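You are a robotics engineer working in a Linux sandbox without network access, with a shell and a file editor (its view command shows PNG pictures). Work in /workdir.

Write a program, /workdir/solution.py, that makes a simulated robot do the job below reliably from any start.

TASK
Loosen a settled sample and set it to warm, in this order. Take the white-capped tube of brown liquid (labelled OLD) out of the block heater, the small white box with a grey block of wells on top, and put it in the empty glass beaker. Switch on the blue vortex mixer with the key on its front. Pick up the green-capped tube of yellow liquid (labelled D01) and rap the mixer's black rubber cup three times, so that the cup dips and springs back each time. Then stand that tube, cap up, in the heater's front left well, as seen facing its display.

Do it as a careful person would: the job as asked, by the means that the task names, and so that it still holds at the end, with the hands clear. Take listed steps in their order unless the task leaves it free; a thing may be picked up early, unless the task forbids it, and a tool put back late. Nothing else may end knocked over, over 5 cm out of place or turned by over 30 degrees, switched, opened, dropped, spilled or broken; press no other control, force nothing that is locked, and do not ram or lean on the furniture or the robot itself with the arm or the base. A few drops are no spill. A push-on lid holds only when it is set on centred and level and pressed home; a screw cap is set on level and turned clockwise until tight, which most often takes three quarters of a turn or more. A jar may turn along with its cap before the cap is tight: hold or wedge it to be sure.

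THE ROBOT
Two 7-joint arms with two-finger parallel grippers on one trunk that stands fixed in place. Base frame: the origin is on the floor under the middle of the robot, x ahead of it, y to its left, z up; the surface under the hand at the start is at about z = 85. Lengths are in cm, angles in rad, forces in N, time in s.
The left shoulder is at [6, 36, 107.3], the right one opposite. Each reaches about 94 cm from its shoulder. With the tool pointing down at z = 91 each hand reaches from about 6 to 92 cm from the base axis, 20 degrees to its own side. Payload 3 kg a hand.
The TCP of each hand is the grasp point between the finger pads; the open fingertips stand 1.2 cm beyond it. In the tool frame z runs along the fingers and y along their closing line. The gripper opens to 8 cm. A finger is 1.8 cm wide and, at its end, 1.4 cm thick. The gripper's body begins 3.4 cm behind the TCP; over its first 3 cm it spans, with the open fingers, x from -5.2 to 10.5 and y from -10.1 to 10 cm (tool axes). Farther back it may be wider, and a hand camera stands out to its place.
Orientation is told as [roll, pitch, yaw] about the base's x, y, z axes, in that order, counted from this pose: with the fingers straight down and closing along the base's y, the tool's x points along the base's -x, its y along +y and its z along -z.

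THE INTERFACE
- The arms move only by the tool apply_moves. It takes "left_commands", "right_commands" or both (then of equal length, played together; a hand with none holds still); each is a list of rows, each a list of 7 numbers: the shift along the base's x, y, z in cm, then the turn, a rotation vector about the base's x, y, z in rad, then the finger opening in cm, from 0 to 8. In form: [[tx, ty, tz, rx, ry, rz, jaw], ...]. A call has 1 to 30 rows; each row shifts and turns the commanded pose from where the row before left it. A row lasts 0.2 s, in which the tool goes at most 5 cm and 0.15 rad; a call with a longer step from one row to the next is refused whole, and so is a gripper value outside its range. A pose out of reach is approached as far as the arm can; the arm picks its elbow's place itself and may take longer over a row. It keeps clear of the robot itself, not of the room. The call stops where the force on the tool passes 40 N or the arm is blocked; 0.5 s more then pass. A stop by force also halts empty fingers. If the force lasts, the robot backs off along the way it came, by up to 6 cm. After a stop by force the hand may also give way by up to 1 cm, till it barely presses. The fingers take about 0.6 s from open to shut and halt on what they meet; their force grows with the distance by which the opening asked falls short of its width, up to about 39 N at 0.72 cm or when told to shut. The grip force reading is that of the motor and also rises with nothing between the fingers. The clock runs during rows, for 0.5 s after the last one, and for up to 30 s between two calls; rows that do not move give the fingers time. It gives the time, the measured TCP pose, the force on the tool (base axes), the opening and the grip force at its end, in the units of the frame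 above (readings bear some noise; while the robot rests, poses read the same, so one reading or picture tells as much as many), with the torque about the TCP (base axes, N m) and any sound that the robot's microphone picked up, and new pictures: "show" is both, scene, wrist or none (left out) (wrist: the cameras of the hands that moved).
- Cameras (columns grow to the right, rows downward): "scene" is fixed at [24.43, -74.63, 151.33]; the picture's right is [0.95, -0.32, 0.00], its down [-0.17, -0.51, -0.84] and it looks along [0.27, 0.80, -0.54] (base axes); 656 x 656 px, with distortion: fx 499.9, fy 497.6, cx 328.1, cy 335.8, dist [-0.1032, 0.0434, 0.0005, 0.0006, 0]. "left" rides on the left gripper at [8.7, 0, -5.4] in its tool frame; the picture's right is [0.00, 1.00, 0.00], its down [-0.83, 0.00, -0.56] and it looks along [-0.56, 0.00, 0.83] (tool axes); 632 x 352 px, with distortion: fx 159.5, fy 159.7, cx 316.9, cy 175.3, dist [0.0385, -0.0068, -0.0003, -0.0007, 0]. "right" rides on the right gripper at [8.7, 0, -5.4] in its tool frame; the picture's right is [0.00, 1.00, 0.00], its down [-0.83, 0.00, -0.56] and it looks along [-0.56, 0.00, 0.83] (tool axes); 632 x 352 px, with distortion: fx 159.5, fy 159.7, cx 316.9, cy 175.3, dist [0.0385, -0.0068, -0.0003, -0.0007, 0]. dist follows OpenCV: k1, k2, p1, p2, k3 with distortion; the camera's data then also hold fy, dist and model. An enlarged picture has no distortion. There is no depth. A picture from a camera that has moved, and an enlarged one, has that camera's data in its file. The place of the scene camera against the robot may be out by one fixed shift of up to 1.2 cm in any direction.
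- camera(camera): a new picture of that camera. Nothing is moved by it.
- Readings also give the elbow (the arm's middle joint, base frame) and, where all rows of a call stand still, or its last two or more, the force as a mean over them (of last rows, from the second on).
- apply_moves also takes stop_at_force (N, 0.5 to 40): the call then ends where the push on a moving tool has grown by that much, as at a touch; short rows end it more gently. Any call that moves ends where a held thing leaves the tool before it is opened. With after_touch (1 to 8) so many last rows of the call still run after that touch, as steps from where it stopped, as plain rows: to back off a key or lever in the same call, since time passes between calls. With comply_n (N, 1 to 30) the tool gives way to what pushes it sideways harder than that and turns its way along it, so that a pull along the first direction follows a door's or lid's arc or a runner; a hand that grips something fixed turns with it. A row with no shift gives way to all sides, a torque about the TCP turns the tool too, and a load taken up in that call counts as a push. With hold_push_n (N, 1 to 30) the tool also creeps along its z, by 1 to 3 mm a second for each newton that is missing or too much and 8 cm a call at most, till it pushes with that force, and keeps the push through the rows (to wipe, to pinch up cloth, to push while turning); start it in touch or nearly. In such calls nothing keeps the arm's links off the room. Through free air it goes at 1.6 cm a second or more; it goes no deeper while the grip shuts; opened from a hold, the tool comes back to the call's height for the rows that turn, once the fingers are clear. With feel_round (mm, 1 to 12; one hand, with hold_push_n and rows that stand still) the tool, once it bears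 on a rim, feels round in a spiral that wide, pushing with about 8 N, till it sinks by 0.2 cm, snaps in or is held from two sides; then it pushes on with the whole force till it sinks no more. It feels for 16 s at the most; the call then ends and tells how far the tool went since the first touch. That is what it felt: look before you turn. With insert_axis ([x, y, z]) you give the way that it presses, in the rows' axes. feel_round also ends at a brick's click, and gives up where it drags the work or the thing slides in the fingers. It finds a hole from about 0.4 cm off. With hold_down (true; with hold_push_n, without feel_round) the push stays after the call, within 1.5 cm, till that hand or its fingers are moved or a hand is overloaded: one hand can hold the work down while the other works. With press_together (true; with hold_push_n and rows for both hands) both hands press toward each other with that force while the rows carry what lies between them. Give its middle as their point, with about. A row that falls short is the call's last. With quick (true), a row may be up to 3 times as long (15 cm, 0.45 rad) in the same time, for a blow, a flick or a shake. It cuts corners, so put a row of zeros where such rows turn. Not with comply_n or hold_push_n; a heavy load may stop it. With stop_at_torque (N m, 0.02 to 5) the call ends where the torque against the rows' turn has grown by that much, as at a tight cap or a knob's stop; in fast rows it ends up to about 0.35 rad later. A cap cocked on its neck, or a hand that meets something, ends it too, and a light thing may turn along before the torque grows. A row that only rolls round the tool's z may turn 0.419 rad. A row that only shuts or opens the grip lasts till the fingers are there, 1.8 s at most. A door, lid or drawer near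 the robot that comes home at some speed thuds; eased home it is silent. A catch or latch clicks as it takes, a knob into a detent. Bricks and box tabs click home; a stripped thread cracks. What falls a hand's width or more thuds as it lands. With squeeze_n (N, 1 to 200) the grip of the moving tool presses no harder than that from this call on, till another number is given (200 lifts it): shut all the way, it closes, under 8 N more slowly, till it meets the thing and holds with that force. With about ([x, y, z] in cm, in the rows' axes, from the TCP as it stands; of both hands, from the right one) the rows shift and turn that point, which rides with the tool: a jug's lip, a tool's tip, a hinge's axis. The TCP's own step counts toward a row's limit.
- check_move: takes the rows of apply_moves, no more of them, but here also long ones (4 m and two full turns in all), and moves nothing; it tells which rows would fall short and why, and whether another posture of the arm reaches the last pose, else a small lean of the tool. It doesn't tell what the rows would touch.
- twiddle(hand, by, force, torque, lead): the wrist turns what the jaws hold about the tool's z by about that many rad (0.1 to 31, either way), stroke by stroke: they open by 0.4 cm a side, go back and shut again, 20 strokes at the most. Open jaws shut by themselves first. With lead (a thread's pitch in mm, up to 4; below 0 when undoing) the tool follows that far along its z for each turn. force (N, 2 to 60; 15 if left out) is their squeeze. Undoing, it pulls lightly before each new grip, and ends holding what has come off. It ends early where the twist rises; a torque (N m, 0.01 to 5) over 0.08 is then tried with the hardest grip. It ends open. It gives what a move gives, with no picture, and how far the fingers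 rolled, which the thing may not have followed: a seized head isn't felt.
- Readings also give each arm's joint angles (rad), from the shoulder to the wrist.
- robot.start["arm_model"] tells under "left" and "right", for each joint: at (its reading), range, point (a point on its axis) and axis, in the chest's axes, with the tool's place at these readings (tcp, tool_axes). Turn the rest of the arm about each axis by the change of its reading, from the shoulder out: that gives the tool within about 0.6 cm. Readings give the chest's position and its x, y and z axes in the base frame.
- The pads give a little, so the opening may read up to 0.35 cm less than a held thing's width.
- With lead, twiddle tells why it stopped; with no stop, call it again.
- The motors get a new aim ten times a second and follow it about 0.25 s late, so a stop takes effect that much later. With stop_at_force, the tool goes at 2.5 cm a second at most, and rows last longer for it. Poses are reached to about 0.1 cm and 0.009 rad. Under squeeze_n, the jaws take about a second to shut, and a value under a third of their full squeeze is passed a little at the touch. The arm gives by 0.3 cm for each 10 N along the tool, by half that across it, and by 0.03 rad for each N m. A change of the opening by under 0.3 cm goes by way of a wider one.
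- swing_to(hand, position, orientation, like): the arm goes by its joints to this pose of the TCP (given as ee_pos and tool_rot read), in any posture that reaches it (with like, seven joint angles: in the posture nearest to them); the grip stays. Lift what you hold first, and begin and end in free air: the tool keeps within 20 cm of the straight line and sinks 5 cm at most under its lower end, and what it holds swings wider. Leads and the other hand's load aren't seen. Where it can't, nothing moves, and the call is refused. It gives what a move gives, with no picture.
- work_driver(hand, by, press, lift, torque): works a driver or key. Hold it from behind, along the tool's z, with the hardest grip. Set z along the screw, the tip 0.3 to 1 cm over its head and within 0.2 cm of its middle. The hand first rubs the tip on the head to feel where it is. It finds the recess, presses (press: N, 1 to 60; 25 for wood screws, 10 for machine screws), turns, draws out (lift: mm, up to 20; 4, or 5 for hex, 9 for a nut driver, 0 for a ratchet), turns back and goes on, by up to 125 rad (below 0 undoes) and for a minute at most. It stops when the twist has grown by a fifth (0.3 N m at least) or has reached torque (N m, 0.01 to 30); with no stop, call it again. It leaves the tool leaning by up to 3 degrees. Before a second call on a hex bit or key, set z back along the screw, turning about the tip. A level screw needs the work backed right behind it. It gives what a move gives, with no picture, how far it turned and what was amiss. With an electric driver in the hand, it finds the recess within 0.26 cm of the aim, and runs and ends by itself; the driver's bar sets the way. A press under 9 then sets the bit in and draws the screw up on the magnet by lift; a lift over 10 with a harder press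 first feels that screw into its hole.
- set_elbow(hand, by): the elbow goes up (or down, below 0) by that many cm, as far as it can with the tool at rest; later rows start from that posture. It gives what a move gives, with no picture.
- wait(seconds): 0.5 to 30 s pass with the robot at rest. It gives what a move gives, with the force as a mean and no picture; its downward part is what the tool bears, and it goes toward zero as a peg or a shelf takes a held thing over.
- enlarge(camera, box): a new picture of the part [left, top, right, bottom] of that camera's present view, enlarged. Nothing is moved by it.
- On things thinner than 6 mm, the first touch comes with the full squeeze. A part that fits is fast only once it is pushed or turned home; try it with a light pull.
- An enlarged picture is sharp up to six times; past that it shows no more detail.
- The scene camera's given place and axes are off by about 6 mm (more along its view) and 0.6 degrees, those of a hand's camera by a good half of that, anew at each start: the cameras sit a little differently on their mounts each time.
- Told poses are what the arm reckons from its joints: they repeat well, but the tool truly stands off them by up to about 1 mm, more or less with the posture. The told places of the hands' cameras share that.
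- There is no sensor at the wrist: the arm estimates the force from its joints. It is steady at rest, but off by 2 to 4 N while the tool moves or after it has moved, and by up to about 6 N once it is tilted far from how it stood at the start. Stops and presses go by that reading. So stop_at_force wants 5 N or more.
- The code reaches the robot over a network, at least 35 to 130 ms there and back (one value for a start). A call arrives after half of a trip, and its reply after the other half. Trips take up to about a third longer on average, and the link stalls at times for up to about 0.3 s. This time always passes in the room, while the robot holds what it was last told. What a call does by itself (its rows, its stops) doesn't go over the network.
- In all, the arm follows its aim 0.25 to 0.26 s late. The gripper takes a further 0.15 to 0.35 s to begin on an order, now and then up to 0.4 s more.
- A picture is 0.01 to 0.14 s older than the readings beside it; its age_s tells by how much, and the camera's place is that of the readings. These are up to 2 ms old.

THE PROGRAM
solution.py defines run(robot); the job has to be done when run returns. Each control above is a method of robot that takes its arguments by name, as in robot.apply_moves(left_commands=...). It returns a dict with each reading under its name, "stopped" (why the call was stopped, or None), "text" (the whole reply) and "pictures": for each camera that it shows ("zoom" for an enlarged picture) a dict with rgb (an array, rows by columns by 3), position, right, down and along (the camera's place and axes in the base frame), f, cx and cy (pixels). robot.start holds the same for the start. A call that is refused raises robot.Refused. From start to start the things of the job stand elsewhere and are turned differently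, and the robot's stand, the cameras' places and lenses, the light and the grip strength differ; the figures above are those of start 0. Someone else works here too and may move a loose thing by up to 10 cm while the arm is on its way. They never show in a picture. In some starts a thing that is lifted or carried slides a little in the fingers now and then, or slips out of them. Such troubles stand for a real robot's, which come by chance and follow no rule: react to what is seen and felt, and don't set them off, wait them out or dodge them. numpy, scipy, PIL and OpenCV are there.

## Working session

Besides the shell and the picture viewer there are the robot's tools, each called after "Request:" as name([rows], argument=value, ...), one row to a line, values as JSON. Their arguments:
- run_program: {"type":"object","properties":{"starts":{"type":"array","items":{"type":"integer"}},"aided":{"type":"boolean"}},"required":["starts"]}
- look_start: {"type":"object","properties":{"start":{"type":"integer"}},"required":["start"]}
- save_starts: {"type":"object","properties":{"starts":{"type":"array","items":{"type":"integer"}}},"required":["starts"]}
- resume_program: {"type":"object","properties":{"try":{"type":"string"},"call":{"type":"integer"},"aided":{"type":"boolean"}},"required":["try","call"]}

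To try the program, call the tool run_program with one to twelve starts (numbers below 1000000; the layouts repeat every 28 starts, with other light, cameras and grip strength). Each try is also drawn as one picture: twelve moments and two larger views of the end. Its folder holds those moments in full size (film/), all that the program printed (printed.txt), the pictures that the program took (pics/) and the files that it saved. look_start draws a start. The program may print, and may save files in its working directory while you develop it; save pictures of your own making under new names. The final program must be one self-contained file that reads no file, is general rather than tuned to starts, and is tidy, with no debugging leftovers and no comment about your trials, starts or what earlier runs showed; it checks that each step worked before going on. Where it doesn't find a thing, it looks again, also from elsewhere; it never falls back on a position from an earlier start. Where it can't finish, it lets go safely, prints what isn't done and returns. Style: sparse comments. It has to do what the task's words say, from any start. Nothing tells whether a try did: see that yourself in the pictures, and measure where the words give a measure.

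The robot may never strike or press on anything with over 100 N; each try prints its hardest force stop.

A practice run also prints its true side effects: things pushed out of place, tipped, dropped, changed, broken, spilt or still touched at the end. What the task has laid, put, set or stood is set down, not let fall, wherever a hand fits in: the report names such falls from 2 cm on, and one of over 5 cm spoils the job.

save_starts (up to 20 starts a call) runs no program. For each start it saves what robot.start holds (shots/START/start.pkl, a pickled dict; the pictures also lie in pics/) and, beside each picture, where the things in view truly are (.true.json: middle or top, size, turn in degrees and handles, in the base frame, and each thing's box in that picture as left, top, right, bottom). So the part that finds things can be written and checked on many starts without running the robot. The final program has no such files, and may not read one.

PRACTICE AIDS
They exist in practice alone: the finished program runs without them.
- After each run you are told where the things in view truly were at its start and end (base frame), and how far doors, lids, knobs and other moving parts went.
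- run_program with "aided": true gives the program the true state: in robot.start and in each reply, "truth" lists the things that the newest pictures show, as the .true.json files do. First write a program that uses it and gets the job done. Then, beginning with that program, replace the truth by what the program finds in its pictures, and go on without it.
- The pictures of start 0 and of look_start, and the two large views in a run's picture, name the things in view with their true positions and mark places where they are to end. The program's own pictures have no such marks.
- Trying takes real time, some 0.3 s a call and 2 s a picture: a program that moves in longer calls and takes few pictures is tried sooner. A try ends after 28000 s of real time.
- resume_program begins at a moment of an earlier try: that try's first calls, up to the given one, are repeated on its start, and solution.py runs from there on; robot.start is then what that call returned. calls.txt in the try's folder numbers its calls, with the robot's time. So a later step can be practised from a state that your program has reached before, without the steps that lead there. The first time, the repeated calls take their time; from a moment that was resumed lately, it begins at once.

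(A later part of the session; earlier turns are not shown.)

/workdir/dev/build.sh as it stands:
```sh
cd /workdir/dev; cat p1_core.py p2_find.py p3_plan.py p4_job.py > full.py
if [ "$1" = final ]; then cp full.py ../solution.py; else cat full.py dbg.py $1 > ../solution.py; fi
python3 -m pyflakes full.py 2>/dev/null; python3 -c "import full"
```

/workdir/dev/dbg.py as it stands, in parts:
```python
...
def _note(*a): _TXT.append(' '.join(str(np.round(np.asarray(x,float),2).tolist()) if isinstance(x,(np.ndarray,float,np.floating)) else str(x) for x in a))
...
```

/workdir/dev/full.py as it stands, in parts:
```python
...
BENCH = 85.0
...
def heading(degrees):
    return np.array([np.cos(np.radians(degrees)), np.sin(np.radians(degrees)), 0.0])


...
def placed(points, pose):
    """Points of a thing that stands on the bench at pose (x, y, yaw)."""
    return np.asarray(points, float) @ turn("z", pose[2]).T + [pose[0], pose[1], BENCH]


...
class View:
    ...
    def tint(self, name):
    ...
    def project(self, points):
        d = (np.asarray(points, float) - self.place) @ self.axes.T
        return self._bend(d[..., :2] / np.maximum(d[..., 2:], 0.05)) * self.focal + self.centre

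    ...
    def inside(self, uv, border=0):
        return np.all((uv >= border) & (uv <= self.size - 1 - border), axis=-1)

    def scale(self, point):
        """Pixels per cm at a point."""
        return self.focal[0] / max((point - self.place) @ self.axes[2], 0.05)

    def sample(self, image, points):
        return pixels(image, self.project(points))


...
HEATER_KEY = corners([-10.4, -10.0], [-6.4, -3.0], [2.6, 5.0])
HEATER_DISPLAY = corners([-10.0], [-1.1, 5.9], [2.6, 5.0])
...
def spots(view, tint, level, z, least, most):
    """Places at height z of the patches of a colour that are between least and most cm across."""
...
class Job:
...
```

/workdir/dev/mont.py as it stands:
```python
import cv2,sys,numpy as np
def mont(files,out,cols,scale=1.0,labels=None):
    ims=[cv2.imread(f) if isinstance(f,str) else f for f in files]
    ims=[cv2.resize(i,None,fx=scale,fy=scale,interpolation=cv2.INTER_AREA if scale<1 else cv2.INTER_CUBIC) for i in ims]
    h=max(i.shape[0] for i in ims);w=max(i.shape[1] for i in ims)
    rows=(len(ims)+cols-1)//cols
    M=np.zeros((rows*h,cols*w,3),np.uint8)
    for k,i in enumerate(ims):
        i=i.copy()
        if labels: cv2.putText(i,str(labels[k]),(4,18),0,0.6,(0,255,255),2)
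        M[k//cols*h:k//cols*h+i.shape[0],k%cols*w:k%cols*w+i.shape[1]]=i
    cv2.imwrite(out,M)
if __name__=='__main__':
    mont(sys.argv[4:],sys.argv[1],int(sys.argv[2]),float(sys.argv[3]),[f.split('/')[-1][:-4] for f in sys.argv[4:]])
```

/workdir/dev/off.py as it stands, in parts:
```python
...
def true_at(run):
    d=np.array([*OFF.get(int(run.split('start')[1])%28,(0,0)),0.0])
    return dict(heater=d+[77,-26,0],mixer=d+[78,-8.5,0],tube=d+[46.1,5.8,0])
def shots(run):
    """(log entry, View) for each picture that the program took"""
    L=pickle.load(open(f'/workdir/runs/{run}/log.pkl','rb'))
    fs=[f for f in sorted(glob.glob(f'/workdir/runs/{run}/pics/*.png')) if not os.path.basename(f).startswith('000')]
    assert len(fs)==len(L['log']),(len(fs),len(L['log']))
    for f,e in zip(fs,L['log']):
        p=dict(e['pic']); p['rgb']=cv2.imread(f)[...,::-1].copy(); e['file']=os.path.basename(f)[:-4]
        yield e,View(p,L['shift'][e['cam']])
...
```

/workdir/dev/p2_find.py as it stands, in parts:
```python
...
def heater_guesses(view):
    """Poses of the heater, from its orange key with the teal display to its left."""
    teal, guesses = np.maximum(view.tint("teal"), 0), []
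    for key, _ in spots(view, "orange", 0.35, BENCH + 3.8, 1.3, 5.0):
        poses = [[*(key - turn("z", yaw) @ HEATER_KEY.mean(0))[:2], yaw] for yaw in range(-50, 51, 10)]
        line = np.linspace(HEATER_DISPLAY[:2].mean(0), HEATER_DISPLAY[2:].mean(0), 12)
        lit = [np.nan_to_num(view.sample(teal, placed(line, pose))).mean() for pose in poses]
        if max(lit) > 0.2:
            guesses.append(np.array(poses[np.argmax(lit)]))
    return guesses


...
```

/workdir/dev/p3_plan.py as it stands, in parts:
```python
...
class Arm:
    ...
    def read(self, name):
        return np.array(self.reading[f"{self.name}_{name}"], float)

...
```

```bash
cd /workdir/dev; grep -h "discard_old" ../runs/023_start4007/log.txt | cut -c1-170; echo; grep -h "discard_old" ../runs/023_start4019/log.txt | cut -c1-170
```

```text
32 enlarge ['zoom', 'see_beaker', 'discard_old']
33 41.1 r ['go', 'discard_old'] 1 [40.5, -16.61, 105.76] F [1.3, 1.1, -2.3] o 1.57 28.6   []
34 42.9 r ['go', 'discard_old'] 6 [40.51, -16.46, 97.3] F [-0.7, -1.5, -0.3] o 1.57 29.0   []
35 44.6 r ['ease', 'discard_old'] 6 [40.47, -16.39, 94.92] F [1.0, -0.3, 2.7] o 1.57 29.0   []
36 46.2 r ['grip', 'discard_old', 'attempt'] 1 [40.46, -16.37, 94.93] F [1.6, 0.0, -1.7] o 2.48 0.1   []
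37 47.4 r ['go', 'discard_old'] 3 [40.41, -16.44, 96.87] F [1.9, -2.0, -2.0] o 2.48 0.0   []
38 48.4 r ['grip', 'discard_old', 'attempt'] 1 [40.4, -16.44, 96.89] F [2.4, -1.1, -2.5] o 3.97 0.0   []
39 49.9 r ['go', 'discard_old'] 5 [40.44, -16.46, 105.89] F [0.6, -0.6, -2.8] o 3.97 0.1   []
40 enlarge ['zoom', 'see_beaker', 'discard_old']

32 enlarge ['zoom', 'see_beaker', 'discard_old']
33 42.9 r ['go', 'discard_old'] 1 [39.91, -27.98, 105.74] F [0.1, 0.0, -0.8] o 1.57 28.0   []
34 44.7 r ['go', 'discard_old'] 6 [39.96, -27.92, 97.29] F [0.1, 0.0, -1.2] o 1.57 28.1   []
35 46.7 r ['ease', 'discard_old'] 6 [40.08, -28.02, 94.96] F [1.1, 0.6, 2.4] o 1.57 27.9  stopped in row 6 (right hand): the force on the tool changed by as much as was a
36 47.9 r ['grip', 'discard_old', 'attempt'] 1 [40.08, -28.02, 94.96] F [1.0, 0.0, 1.2] o 2.46 0.1   []
37 49.1 r ['go', 'discard_old'] 3 [40.01, -28.05, 97.12] F [-1.0, 1.6, -2.3] o 2.46 0.1   []
38 50.3 r ['grip', 'discard_old', 'attempt'] 1 [40.01, -28.04, 97.11] F [-0.2, 1.7, -2.3] o 3.97 0.1   []
39 52.6 r ['go', 'discard_old'] 5 [40.11, -28.02, 106.1] F [-0.5, 0.4, 0.7] o 3.97 0.1   []
40 enlarge ['zoom', 'see_beaker', 'discard_old']
```

```bash
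cd /workdir/dev; sed -n '12,/take_old/p' ../runs/023_start4009/log.txt | cut -c1-170; cat > b1.py <<'E'
import glob,re,numpy as np,pickle,sys
# finger / beaker geometry: where the beaker was measured against where it truly stood
B={0:(37.8,-17.6),1:(40.2,-12.1),2:(56.1,-15.7),3:(40.7,-16.5),5:(53.8,-5.0),6:(50.1,-4.1),7:(51.4,-41.1),9:(41.5,-36.5),11:(52.3,-19.2),12:(51,-31.9),14:(47,-41.6),15:(39.8,-28),17:(43.7,-36),20:(56.9,-19.6),21:(50.8,-1.6),24:(63.2,-18.8),25:(37.8,-28.1),26:(42.1,-29.9),27:(52.2,-4.2)}
for f in sorted(glob.glob('../runs/02[23]*/log.txt')):
    n=int(f.split('start')[1].split('/')[0]); t=open(f).read()
    m=[eval(x) for x in re.findall(r'fit_beaker -> (\[.*?\])',t)]
    e=re.findall(r"\['ease', 'discard_old'\] \d+ (\[.*?\]) F (\[.*?\])(.*)",t)
    print(n,[np.round(np.subtract(x[:2],B[n%28]),2).tolist() for x in m],[(eval(a)[2],b,'stop' in c) for a,b,c in e])
E
python3 b1.py
```

```text
10 13.0 r ['grip', 'calibrate', 'survey'] 1 [39.98, -29.95, 123.03] F [-1.5, 1.6, 1.5] o 0.0 27.4   []
11 enlarge ['zoom', 'calibrate', 'survey']
    fit_outlines -> [-0.28, -0.01, -0.1] [0.85]
    mount_shift -> [0.01, 0.27, -0.11]
12 15.5 r ['go', 'look_round'] 8 [39.97, -29.97, 123.02] F [1.0, -0.8, -1.1] o 7.99 0.1   []
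13 camera ['look', 'look_round', 'survey']
14 enlarge ['zoom', 'spot', 'look_round']
    fit_outlines -> [77.93, -57.43, 2.66, -0.28] [0.67, 0.71, 0.54, 0.02, 0.35, 0.15, 0.23, 0.29, 0.21]
15 enlarge ['zoom', 'spot', 'look_round']
    fit_outlines -> [78.07, -8.16, -0.76, -0.18] [0.5, 0.85, 0.48, 0.62]
    fit_mixer -> [78.07, -8.16, -0.76]
16 enlarge ['zoom', 'spot', 'look_round']
17 19.5 r ['go', 'look_round'] 7 [66.02, -35.91, 123.16] F [-1.4, -0.2, 1.0] o 7.99 0.1   []
18 camera ['look', 'look_round', 'survey']
19 enlarge ['zoom', 'spot', 'look_round']
    fit_outlines -> [45.65, 6.49] [0.75]
20 22.4 r ['go', 'look_round'] 9 [66.05, -5.05, 123.04] F [0.4, -0.1, -0.6] o 7.99 0.1   []
21 camera ['look', 'look_round', 'survey']
22 24.8 r ['go', 'look_round'] 7 [42.07, -5.12, 122.95] F [1.0, 0.3, 0.1] o 7.99 0.1   []
23 camera ['look', 'look_round', 'survey']
24 enlarge ['zoom', 'spot', 'look_round']
    fit_outlines -> [77.85, -63.19, -4.56, 0.24] [0.04, 0.08, 0.0, 0.15, 0.27, 0.5, 0.33, 0.6, 0.23]
25 camera ['look', 'find', 'survey']
26 enlarge ['zoom', 'spot', 'find']
    fit_outlines -> [76.53, -61.65, 13.42, -0.23] [0.5, 0.1, 0.46, 0.0, 0.0, 0.15, 0.1, 0.44, 0.25]
27 29.5 r ['go', 'travel'] 4 [42.0, -14.87, 123.0] F [1.3, 0.8, 0.0] o 7.99 0.1   []
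28 camera ['look', 'find', 'survey']
29 enlarge ['zoom', 'spot', 'find']
    fit_outlines -> [77.53, -61.03, -2.18, 0.19] [0.06, 0.0, 0.0, 0.35, 0.46, 0.52, 0.29, 0.62, 0.12]
30 32.5 r ['go', 'travel'] 7 [42.09, -35.0, 122.97] F [-1.0, -0.5, -1.7] o 7.99 0.1   []
31 camera ['look', 'find', 'survey']
32 enlarge ['zoom', 'spot', 'find']
    fit_outlines -> [78.15, -57.01, 0.6, -0.11] [0.0, 0.0, 0.1, 0.67, 0.73, 0.75, 0.54, 0.4, 0.02]
33 37.0 r ['go', 'travel'] 14 [42.08, 5.05, 123.0] F [-1.0, -1.9, 0.3] o 7.99 0.0   []
34 camera ['look', 'find', 'survey']
35 enlarge ['zoom', 'spot', 'find']
    fit_outlines -> [78.85, -66.69, -2.36, -0.58] [0.06, 0.17, 0.02, 0.33, 0.25, 0.21, 0.33, 0.69, 0.48]
36 41.1 r ['go', 'travel'] 11 [55.13, -25.03, 123.03] F [-0.7, 0.8, -0.6] o 7.99 0.1   []
37 camera ['look', 'find', 'survey']
38 enlarge ['zoom', 'spot', 'find']
    fit_outlines -> [74.83, -59.36, 10.22, -0.25] [0.23, 0.12, 0.06, 0.0, 0.0, 0.29, 0.15, 0.44, 0.27]
39 enlarge ['zoom', 'spot', 'find']
    fit_outlines -> [76.57, -25.99, 0.63, 0.24] [0.33, 0.79, 0.85, 0.96, 1.0, 0.17, 0.25, 0.5, 0.81]
    capped_well -> 0
    plan carry OLD 0.01 right [-0.5, 0.0, -0.87]
40 45.8 r ['go', 'travel'] 8 [74.71, -22.95, 110.02] F [-0.9, 0.0, -1.3] o 4.0 0.1   []
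41 enlarge ['zoom', 'see_wells', 'take_old']
2996 [[-0.21, -0.09], [-0.2, -0.08]] [(94.9, '[0.7, -1.7, 1.3]', True)]
2997 [[0.0, -0.28], [0.07, -0.27]] [(94.85, '[1.9, -3.8, 4.4]', False)]
2998 [[-0.18, -0.07], [-0.17, -0.12]] [(94.94, '[0.5, 0.4, 5.3]', False)]
3003 [[0.05, 0.04], [-0.06, 0.11]] [(94.95, '[-0.6, -0.4, 0.5]', True)]
3005 [[0.05, 0.27], [0.18, 0.28]] [(94.87, '[-0.6, 0.2, -0.5]', True)]
3007 [[0.02, -0.02], [0.09, -0.07]] [(94.82, '[2.5, -1.7, 5.5]', False)]
3008 [[-0.33, -0.01], [-0.32, 0.06]] [(94.98, '[1.7, 0.0, 5.4]', False)]
3011 [[0.04, 0.2], [0.11, 0.21]] [(94.83, '[-1.2, -0.2, 9.2]', False)]
3017 [[-0.28, -0.4], [-0.27, -0.45]] [(94.85, '[2.7, 1.9, 1.9]', False)]
3021 [[0.0, -0.21], [0.01, 0.04]] [(94.82, '[1.9, -2.3, 3.4]', True)]
3022 [[-0.04, -0.21], [-0.03, -0.2]] [(94.85, '[2.6, 2.5, 1.6]', True)]
3023 [[-0.12, 0.04], [-0.17, 0.11]] [(94.89, '[1.0, -0.9, 5.5]', False)]
4004 [[0.15, -0.33], [0.22, -0.32]] [(94.82, '[1.8, 1.6, 0.6]', True)]
4007 [[-0.23, 0.01], [-0.04, 0.2]] [(94.92, '[1.0, -0.3, 2.7]', False)]
4009 [[-0.28, 0.0], [-0.27, 0.01]] [(94.82, '[-1.3, 0.9, 0.9]', False)]
4010 [[-0.21, 0.15], [-0.26, 0.28]] [(94.83, '[1.4, 0.4, 2.4]', False)]
4013 [[0.14, 0.18], [0.09, 0.13]] [(94.91, '[0.7, -0.7, 0.5]', True)]
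4018 [[-0.11, 0.15], [-0.1, 0.16]] [(94.86, '[0.7, -0.3, 2.7]', False)]
4019 [[0.19, -0.01], [0.32, -0.12]] [(94.96, '[1.1, 0.6, 2.4]', True)]
4021 [[-0.17, -0.11], [-0.1, -0.1]] [(94.93, '[-0.3, 0.6, 2.1]', True)]
4024 [[-0.05, 0.35], [0.08, 0.36]] [(94.94, '[-1.1, 0.9, 2.4]', False)]
4028 [[-0.05, -0.24], [-0.1, -0.35]] [(94.97, '[0.6, -0.9, 9.2]', False)]
4029 [[0.03, -0.33], [0.04, -0.32]] [(94.75, '[-1.3, 0.9, 1.4]', False)]
4030 [[0.02, -0.45], [0.03, -0.44]] [(94.91, '[-1.6, -1.0, 1.1]', True)]
```

```bash
cd /workdir/dev; cat > h5.py <<'E'
from off import *
import sys
ims=[]
run='023_start4009'; h=true_at(run)['heater']
for e,v in shots(run):
    if e['who'][0]!='look': continue
    k=placed(HEATER_KEY.mean(0),h); uv=v.project(k)
    if not v.inside(uv,25): continue
    u,w=uv.astype(int); o=v.tint('orange')[w-8:w+9,u-8:u+9]
    sp=[(p[:2],len(x)) for p,x in spots(v,'orange',0.35,BENCH+3.8,0,50) if np.linalg.norm(p-k)<5]
    line=np.linspace(HEATER_DISPLAY[:2].mean(0), HEATER_DISPLAY[2:].mean(0), 12)
    print(e['file'],'max %.2f'%o.max(),(o>0.35).sum(),(o>0.25).sum(),sp,'teal %.2f'%np.nan_to_num(v.sample(np.maximum(v.tint('teal'),0),placed(line,h))).mean(),v.picture['rgb'][w,u])
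    ims.append(cv2.resize(v.picture['rgb'][w-25:w+25,u-25:u+25][::-1,::-1,::-1],(300,300),interpolation=cv2.INTER_CUBIC))
cv2.imwrite('m.png',np.hstack(ims[:5]))
E
python3 h5.py
```

```text
007_left max 0.37 6 23 [(array([ 66.56, -31.07]), 6)] teal 0.46 [99 65 49]
015_right max 0.41 13 32 [(array([ 66.56, -30.77]), 13)] teal 0.34 [106  63  47]
021_right max 0.22 0 0 [] teal 0.16 [113  86  78]
025_right max 0.25 0 0 [] teal 0.19 [128  95  85]
027_right max 0.37 12 44 [(array([ 66.94, -30.95]), 12)] teal 0.45 [105  69  53]
029_right max 0.35 1 39 [] teal 0.43 [105  71  54]
033_right max 0.38 10 31 [(array([ 66.76, -30.81]), 10)] teal 0.45 [102  65  47]
037_right max 0.39 12 38 [(array([ 66.75, -30.79]), 12)] teal 0.37 [108  69  49]
040_right max 0.38 10 34 [(array([ 66.9 , -30.95]), 10)] teal 0.47 [117  76  56]
044_right max 0.43 29 66 [(array([ 66.7, -30.9]), 29)] teal 0.22 [95 55 40]
```

View /workdir/dev/m.png

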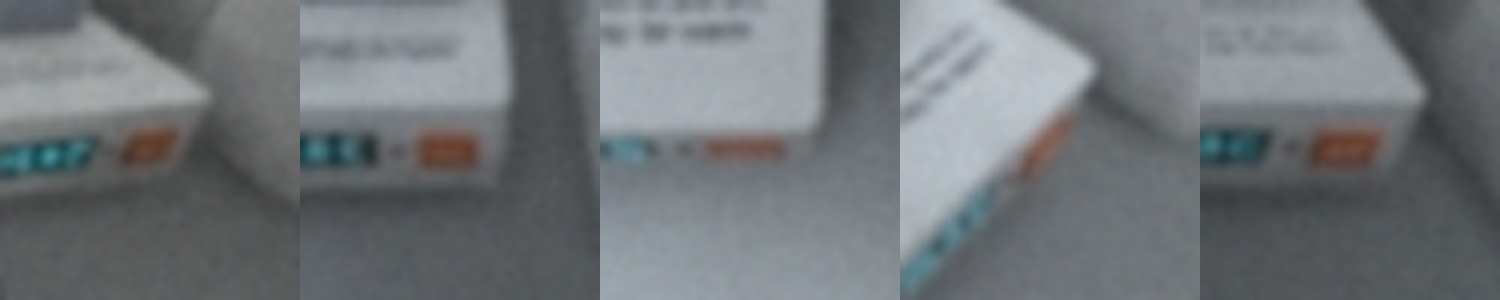

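```bash
cd /workdir/dev; cat > h6.py <<'E'
from off import *
import sys
from multiprocessing import Pool
def one(d):
    run=d.split('/')[2]; T=true_at(run); out=[]
    try: S=[v for e,v in shots(run) if e['who'][:2]==['look','look_round'] or e['who'][:2]==['look','survey']]
    except Exception as x: return None
    S=[v for v in S][:5]
    res={}
    for wb in (0,1):
        for v in S:
            if wb:
                cast=[np.median(v.r-v.g),np.median(v.b-v.g)]; v.r=v.r-cast[0]; v.b=v.b-cast[1]; res['cast']=cast
        for name,tint,p,rad in (('key','orange',placed(HEATER_KEY.mean(0),T['heater']),2),('mix','blue',placed((0,0,5),T['mixer']),6),('cap','green',placed((0,0,11.7),T['tube']),1.8)):
            vals=[]
            for v in S:
                uv=v.project(p)
                if not v.inside(uv,12): continue
                r=int(rad*v.scale(p))+1; u,w=uv.astype(int); o=v.tint(tint)[max(w-r,0):w+r+1,max(u-r,0):u+r+1]
                vals.append(np.percentile(o,80 if name=='mix' else 97))
            res[name,wb]=np.sort(vals)[-2] if len(vals)>1 else np.nan
    return run,res
if __name__=='__main__':
    ds=[d for d in sorted(glob.glob('../runs/0*/log.pkl')) if int(d.split('/')[2][:3]) in (16,19,22,23)]
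    Rr=[r for r in Pool(4).map(one,ds) if r]
    print(len(Rr))
    for name in ('key','mix','cap'):
        for wb in (0,1):
            a=np.array([r[name,wb] for _,r in Rr]); print(name,wb,np.sort(a)[:8],np.nanmedian(a).round(2),np.nanmax(a).round(2))
    c=np.array([r['cast'] for _,r in Rr]); print(c.min(0),c.max(0),c.std(0))
E
nproc; python3 h6.py
```

```text
2
48
key 0 [0.36 0.38 0.39 0.4  0.41 0.41 0.42 0.43] 0.47 0.59
key 1 [0.37 0.39 0.39 0.39 0.4  0.4  0.4  0.4 ] 0.44 0.51
mix 0 [0.3  0.3  0.3  0.32 0.32 0.32 0.32 0.33] 0.36 0.42
mix 1 [0.34 0.34 0.34 0.35 0.35 0.35 0.35 0.35] 0.36 0.37
cap 0 [0.45 0.46 0.47 0.47 0.47 0.48 0.48 0.49] 0.52 0.58
cap 1 [0.51 0.52 0.53 0.53 0.53 0.53 0.54 0.54] 0.55 0.59
[-0.04 -0.05] [0.12 0.06] [0.03 0.03]
```

```bash
cd /workdir/dev; sed -i 's/spots(view, "orange", 0.35,/spots(view, "orange", 0.25,/' p2_find.py; sh build.sh; cat > h7.py <<'E'
from off import *
import sys
from multiprocessing import Pool
def one(d):
    run=d.split('/')[2]; T=true_at(run)
    S=[v for e,v in shots(run) if e['who'][:3]==['look','look_round','survey']]
    if len(S)<4: return None
    def near(gs,p,r): return ''.join('T' if np.linalg.norm((g-p)[:2])<r else 'f' for g in gs) or '-'
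    return run,[' '.join(near(f(v),T[k],r) for v in S) for f,k,r in ((heater_guesses,'heater',5),(mixer_guesses,'mixer',4),(cap_guesses,'tube',3))]
if __name__=='__main__':
    ds=[d for d in sorted(glob.glob('../runs/0*/log.pkl')) if int(d.split('/')[2][:3]) in (19,22,23)]
    for r in Pool(2).map(one,ds):
        if r: print(r[0],'%-18s | %-14s | %s'%tuple(r[1]))
E
python3 h7.py
```

```text
019_start2001 fT - T fT          | T T T T        | T - - T
019_start2002 fT f T fT          | T T T T        | T T - T
019_start2003 fT f - fT          | T T T T        | T T - T
019_start2004 fTf f T fT         | T T T T        | T T - T
019_start2005 fT - - fT          | T T T T        | T T - T
019_start2006 fT f - fT          | T T T T        | T T - T
019_start2007 ffT fT Tf ffT      | T T T T        | T T - T
019_start2008 fTff - T fT        | T T T T        | T - - T
019_start2009 fTf fT Tf fT       | T T T T        | T T - T
019_start2010 fT f T fT          | T T T T        | T T - T
019_start2011 fT f - fT          | T T T T        | T T - T
019_start2012 ffTf fT Tf ffT     | T T T T        | T T - T
022_start2996 fT - T fT          | T T T T        | T T - T
022_start2997 fT - T fT          | T T T T        | T T - T
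022_start2998 fffT fT Tf ffT     | T T T T        | T - - T
022_start3003 fT f T fT          | T T T T        | T T - T
022_start3005 fT - - fT          | T T T T        | T T - T
022_start3007 fT - T fT          | T T T T        | T - - T
022_start3008 fT fT T fT         | T T T T        | T T - T
022_start3011 fT f T fT          | T T T T        | T T - T
022_start3017 fT fT Tf fT        | T T T T        | T T - T
022_start3021 fT - - fT          | T T T T        | T T - T
022_start3022 fT fT T ffT        | T T T T        | T T - T
022_start3023 fT fT Tf fT        | T T T T        | T - - T
023_start4004 fT fT T fT         | T T T T        | T T - T
023_start4007 fT fT T fT         | T T T T        | T T - T
023_start4009 fT f - fT          | T T T T        | - T - T
023_start4010 fT fT T fT         | T T T T        | T T - T
023_start4013 fT T T fT          | T T T T        | T T - T
023_start4018 fT f - fT          | T T T T        | T T - T
023_start4019 fT f T ffT         | T T T T        | T T - T
023_start4021 fT f T fT          | T T T T        | T T - T
023_start4024 fT - T fT          | T T T T        | - - - T
023_start4028 fT fT Tf fT        | T T T T        | T - - T
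023_start4029 fT - - fT          | T T T T        | T T - T
023_start4030 fT f - fTf         | T T T T        | - T - T
```

```bash
cd /workdir/dev; cat drop.py; cat > moved.py <<'E'


_survey=Job.survey
def _sv(s):
    _survey(s)
    g=np.random.default_rng(int(abs(s.at['beaker'][0]*1e6))%100000)
    for name,p in (('beaker',1.0),('sample',0.7),('mixer',0.35),('heater',0.35)):
        if g.random()<p:
            d=g.uniform(3,10)*heading(g.uniform(0,360)); s.at[name]=s.at[name]+d; _note('HOOK',name,d); print('hook',name,d[:2].round(1))
Job.survey=_sv
E
sh build.sh moved.py
```

```text
# ---- practice only: lets the tube go somewhere on its way ----
_play=Arm.play; _S={'n':0,'done':0}
def _dropping(arm,rows,**o):
    rng=np.random.default_rng(int(abs(arm.robot.start['left_ee_pos'][0])*1e4))
    which=rng.integers(2); leg=rng.choice(['grasp','travel','travel','travel']); nth=rng.integers(2); frac=rng.uniform(0.3,0.95)
    if 'FORCE' in globals(): which,leg=FORCE(which,leg)
    who=[x.function for x in _ins.stack(0)[1:8]]
    if arm.hold and not _S['done'] and (len(_job.to_do)<4)==bool(which) and leg in who and len(rows)>3:
        _S['n']+=1
        if leg=='grasp' or not which or _S['n']>nth:
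            _S['done']=1; k=max(int(frac*len(rows)),1); hold=arm.hold; arm.hold=None
            _play(arm,rows[:k]); arm.jaw=2.6; _play(arm,[np.zeros(6)]); _note('DROP',which,leg,arm.pose[0],arm.reading.get('heard')); print('DROP',['OLD','D01'][which],leg,np.round(arm.pose[0]))
            arm.jaw=0.0; arm.hold=hold; return _play(arm,[np.zeros(6)])
    return _play(arm,rows,**o)
Arm.play=_dropping
```

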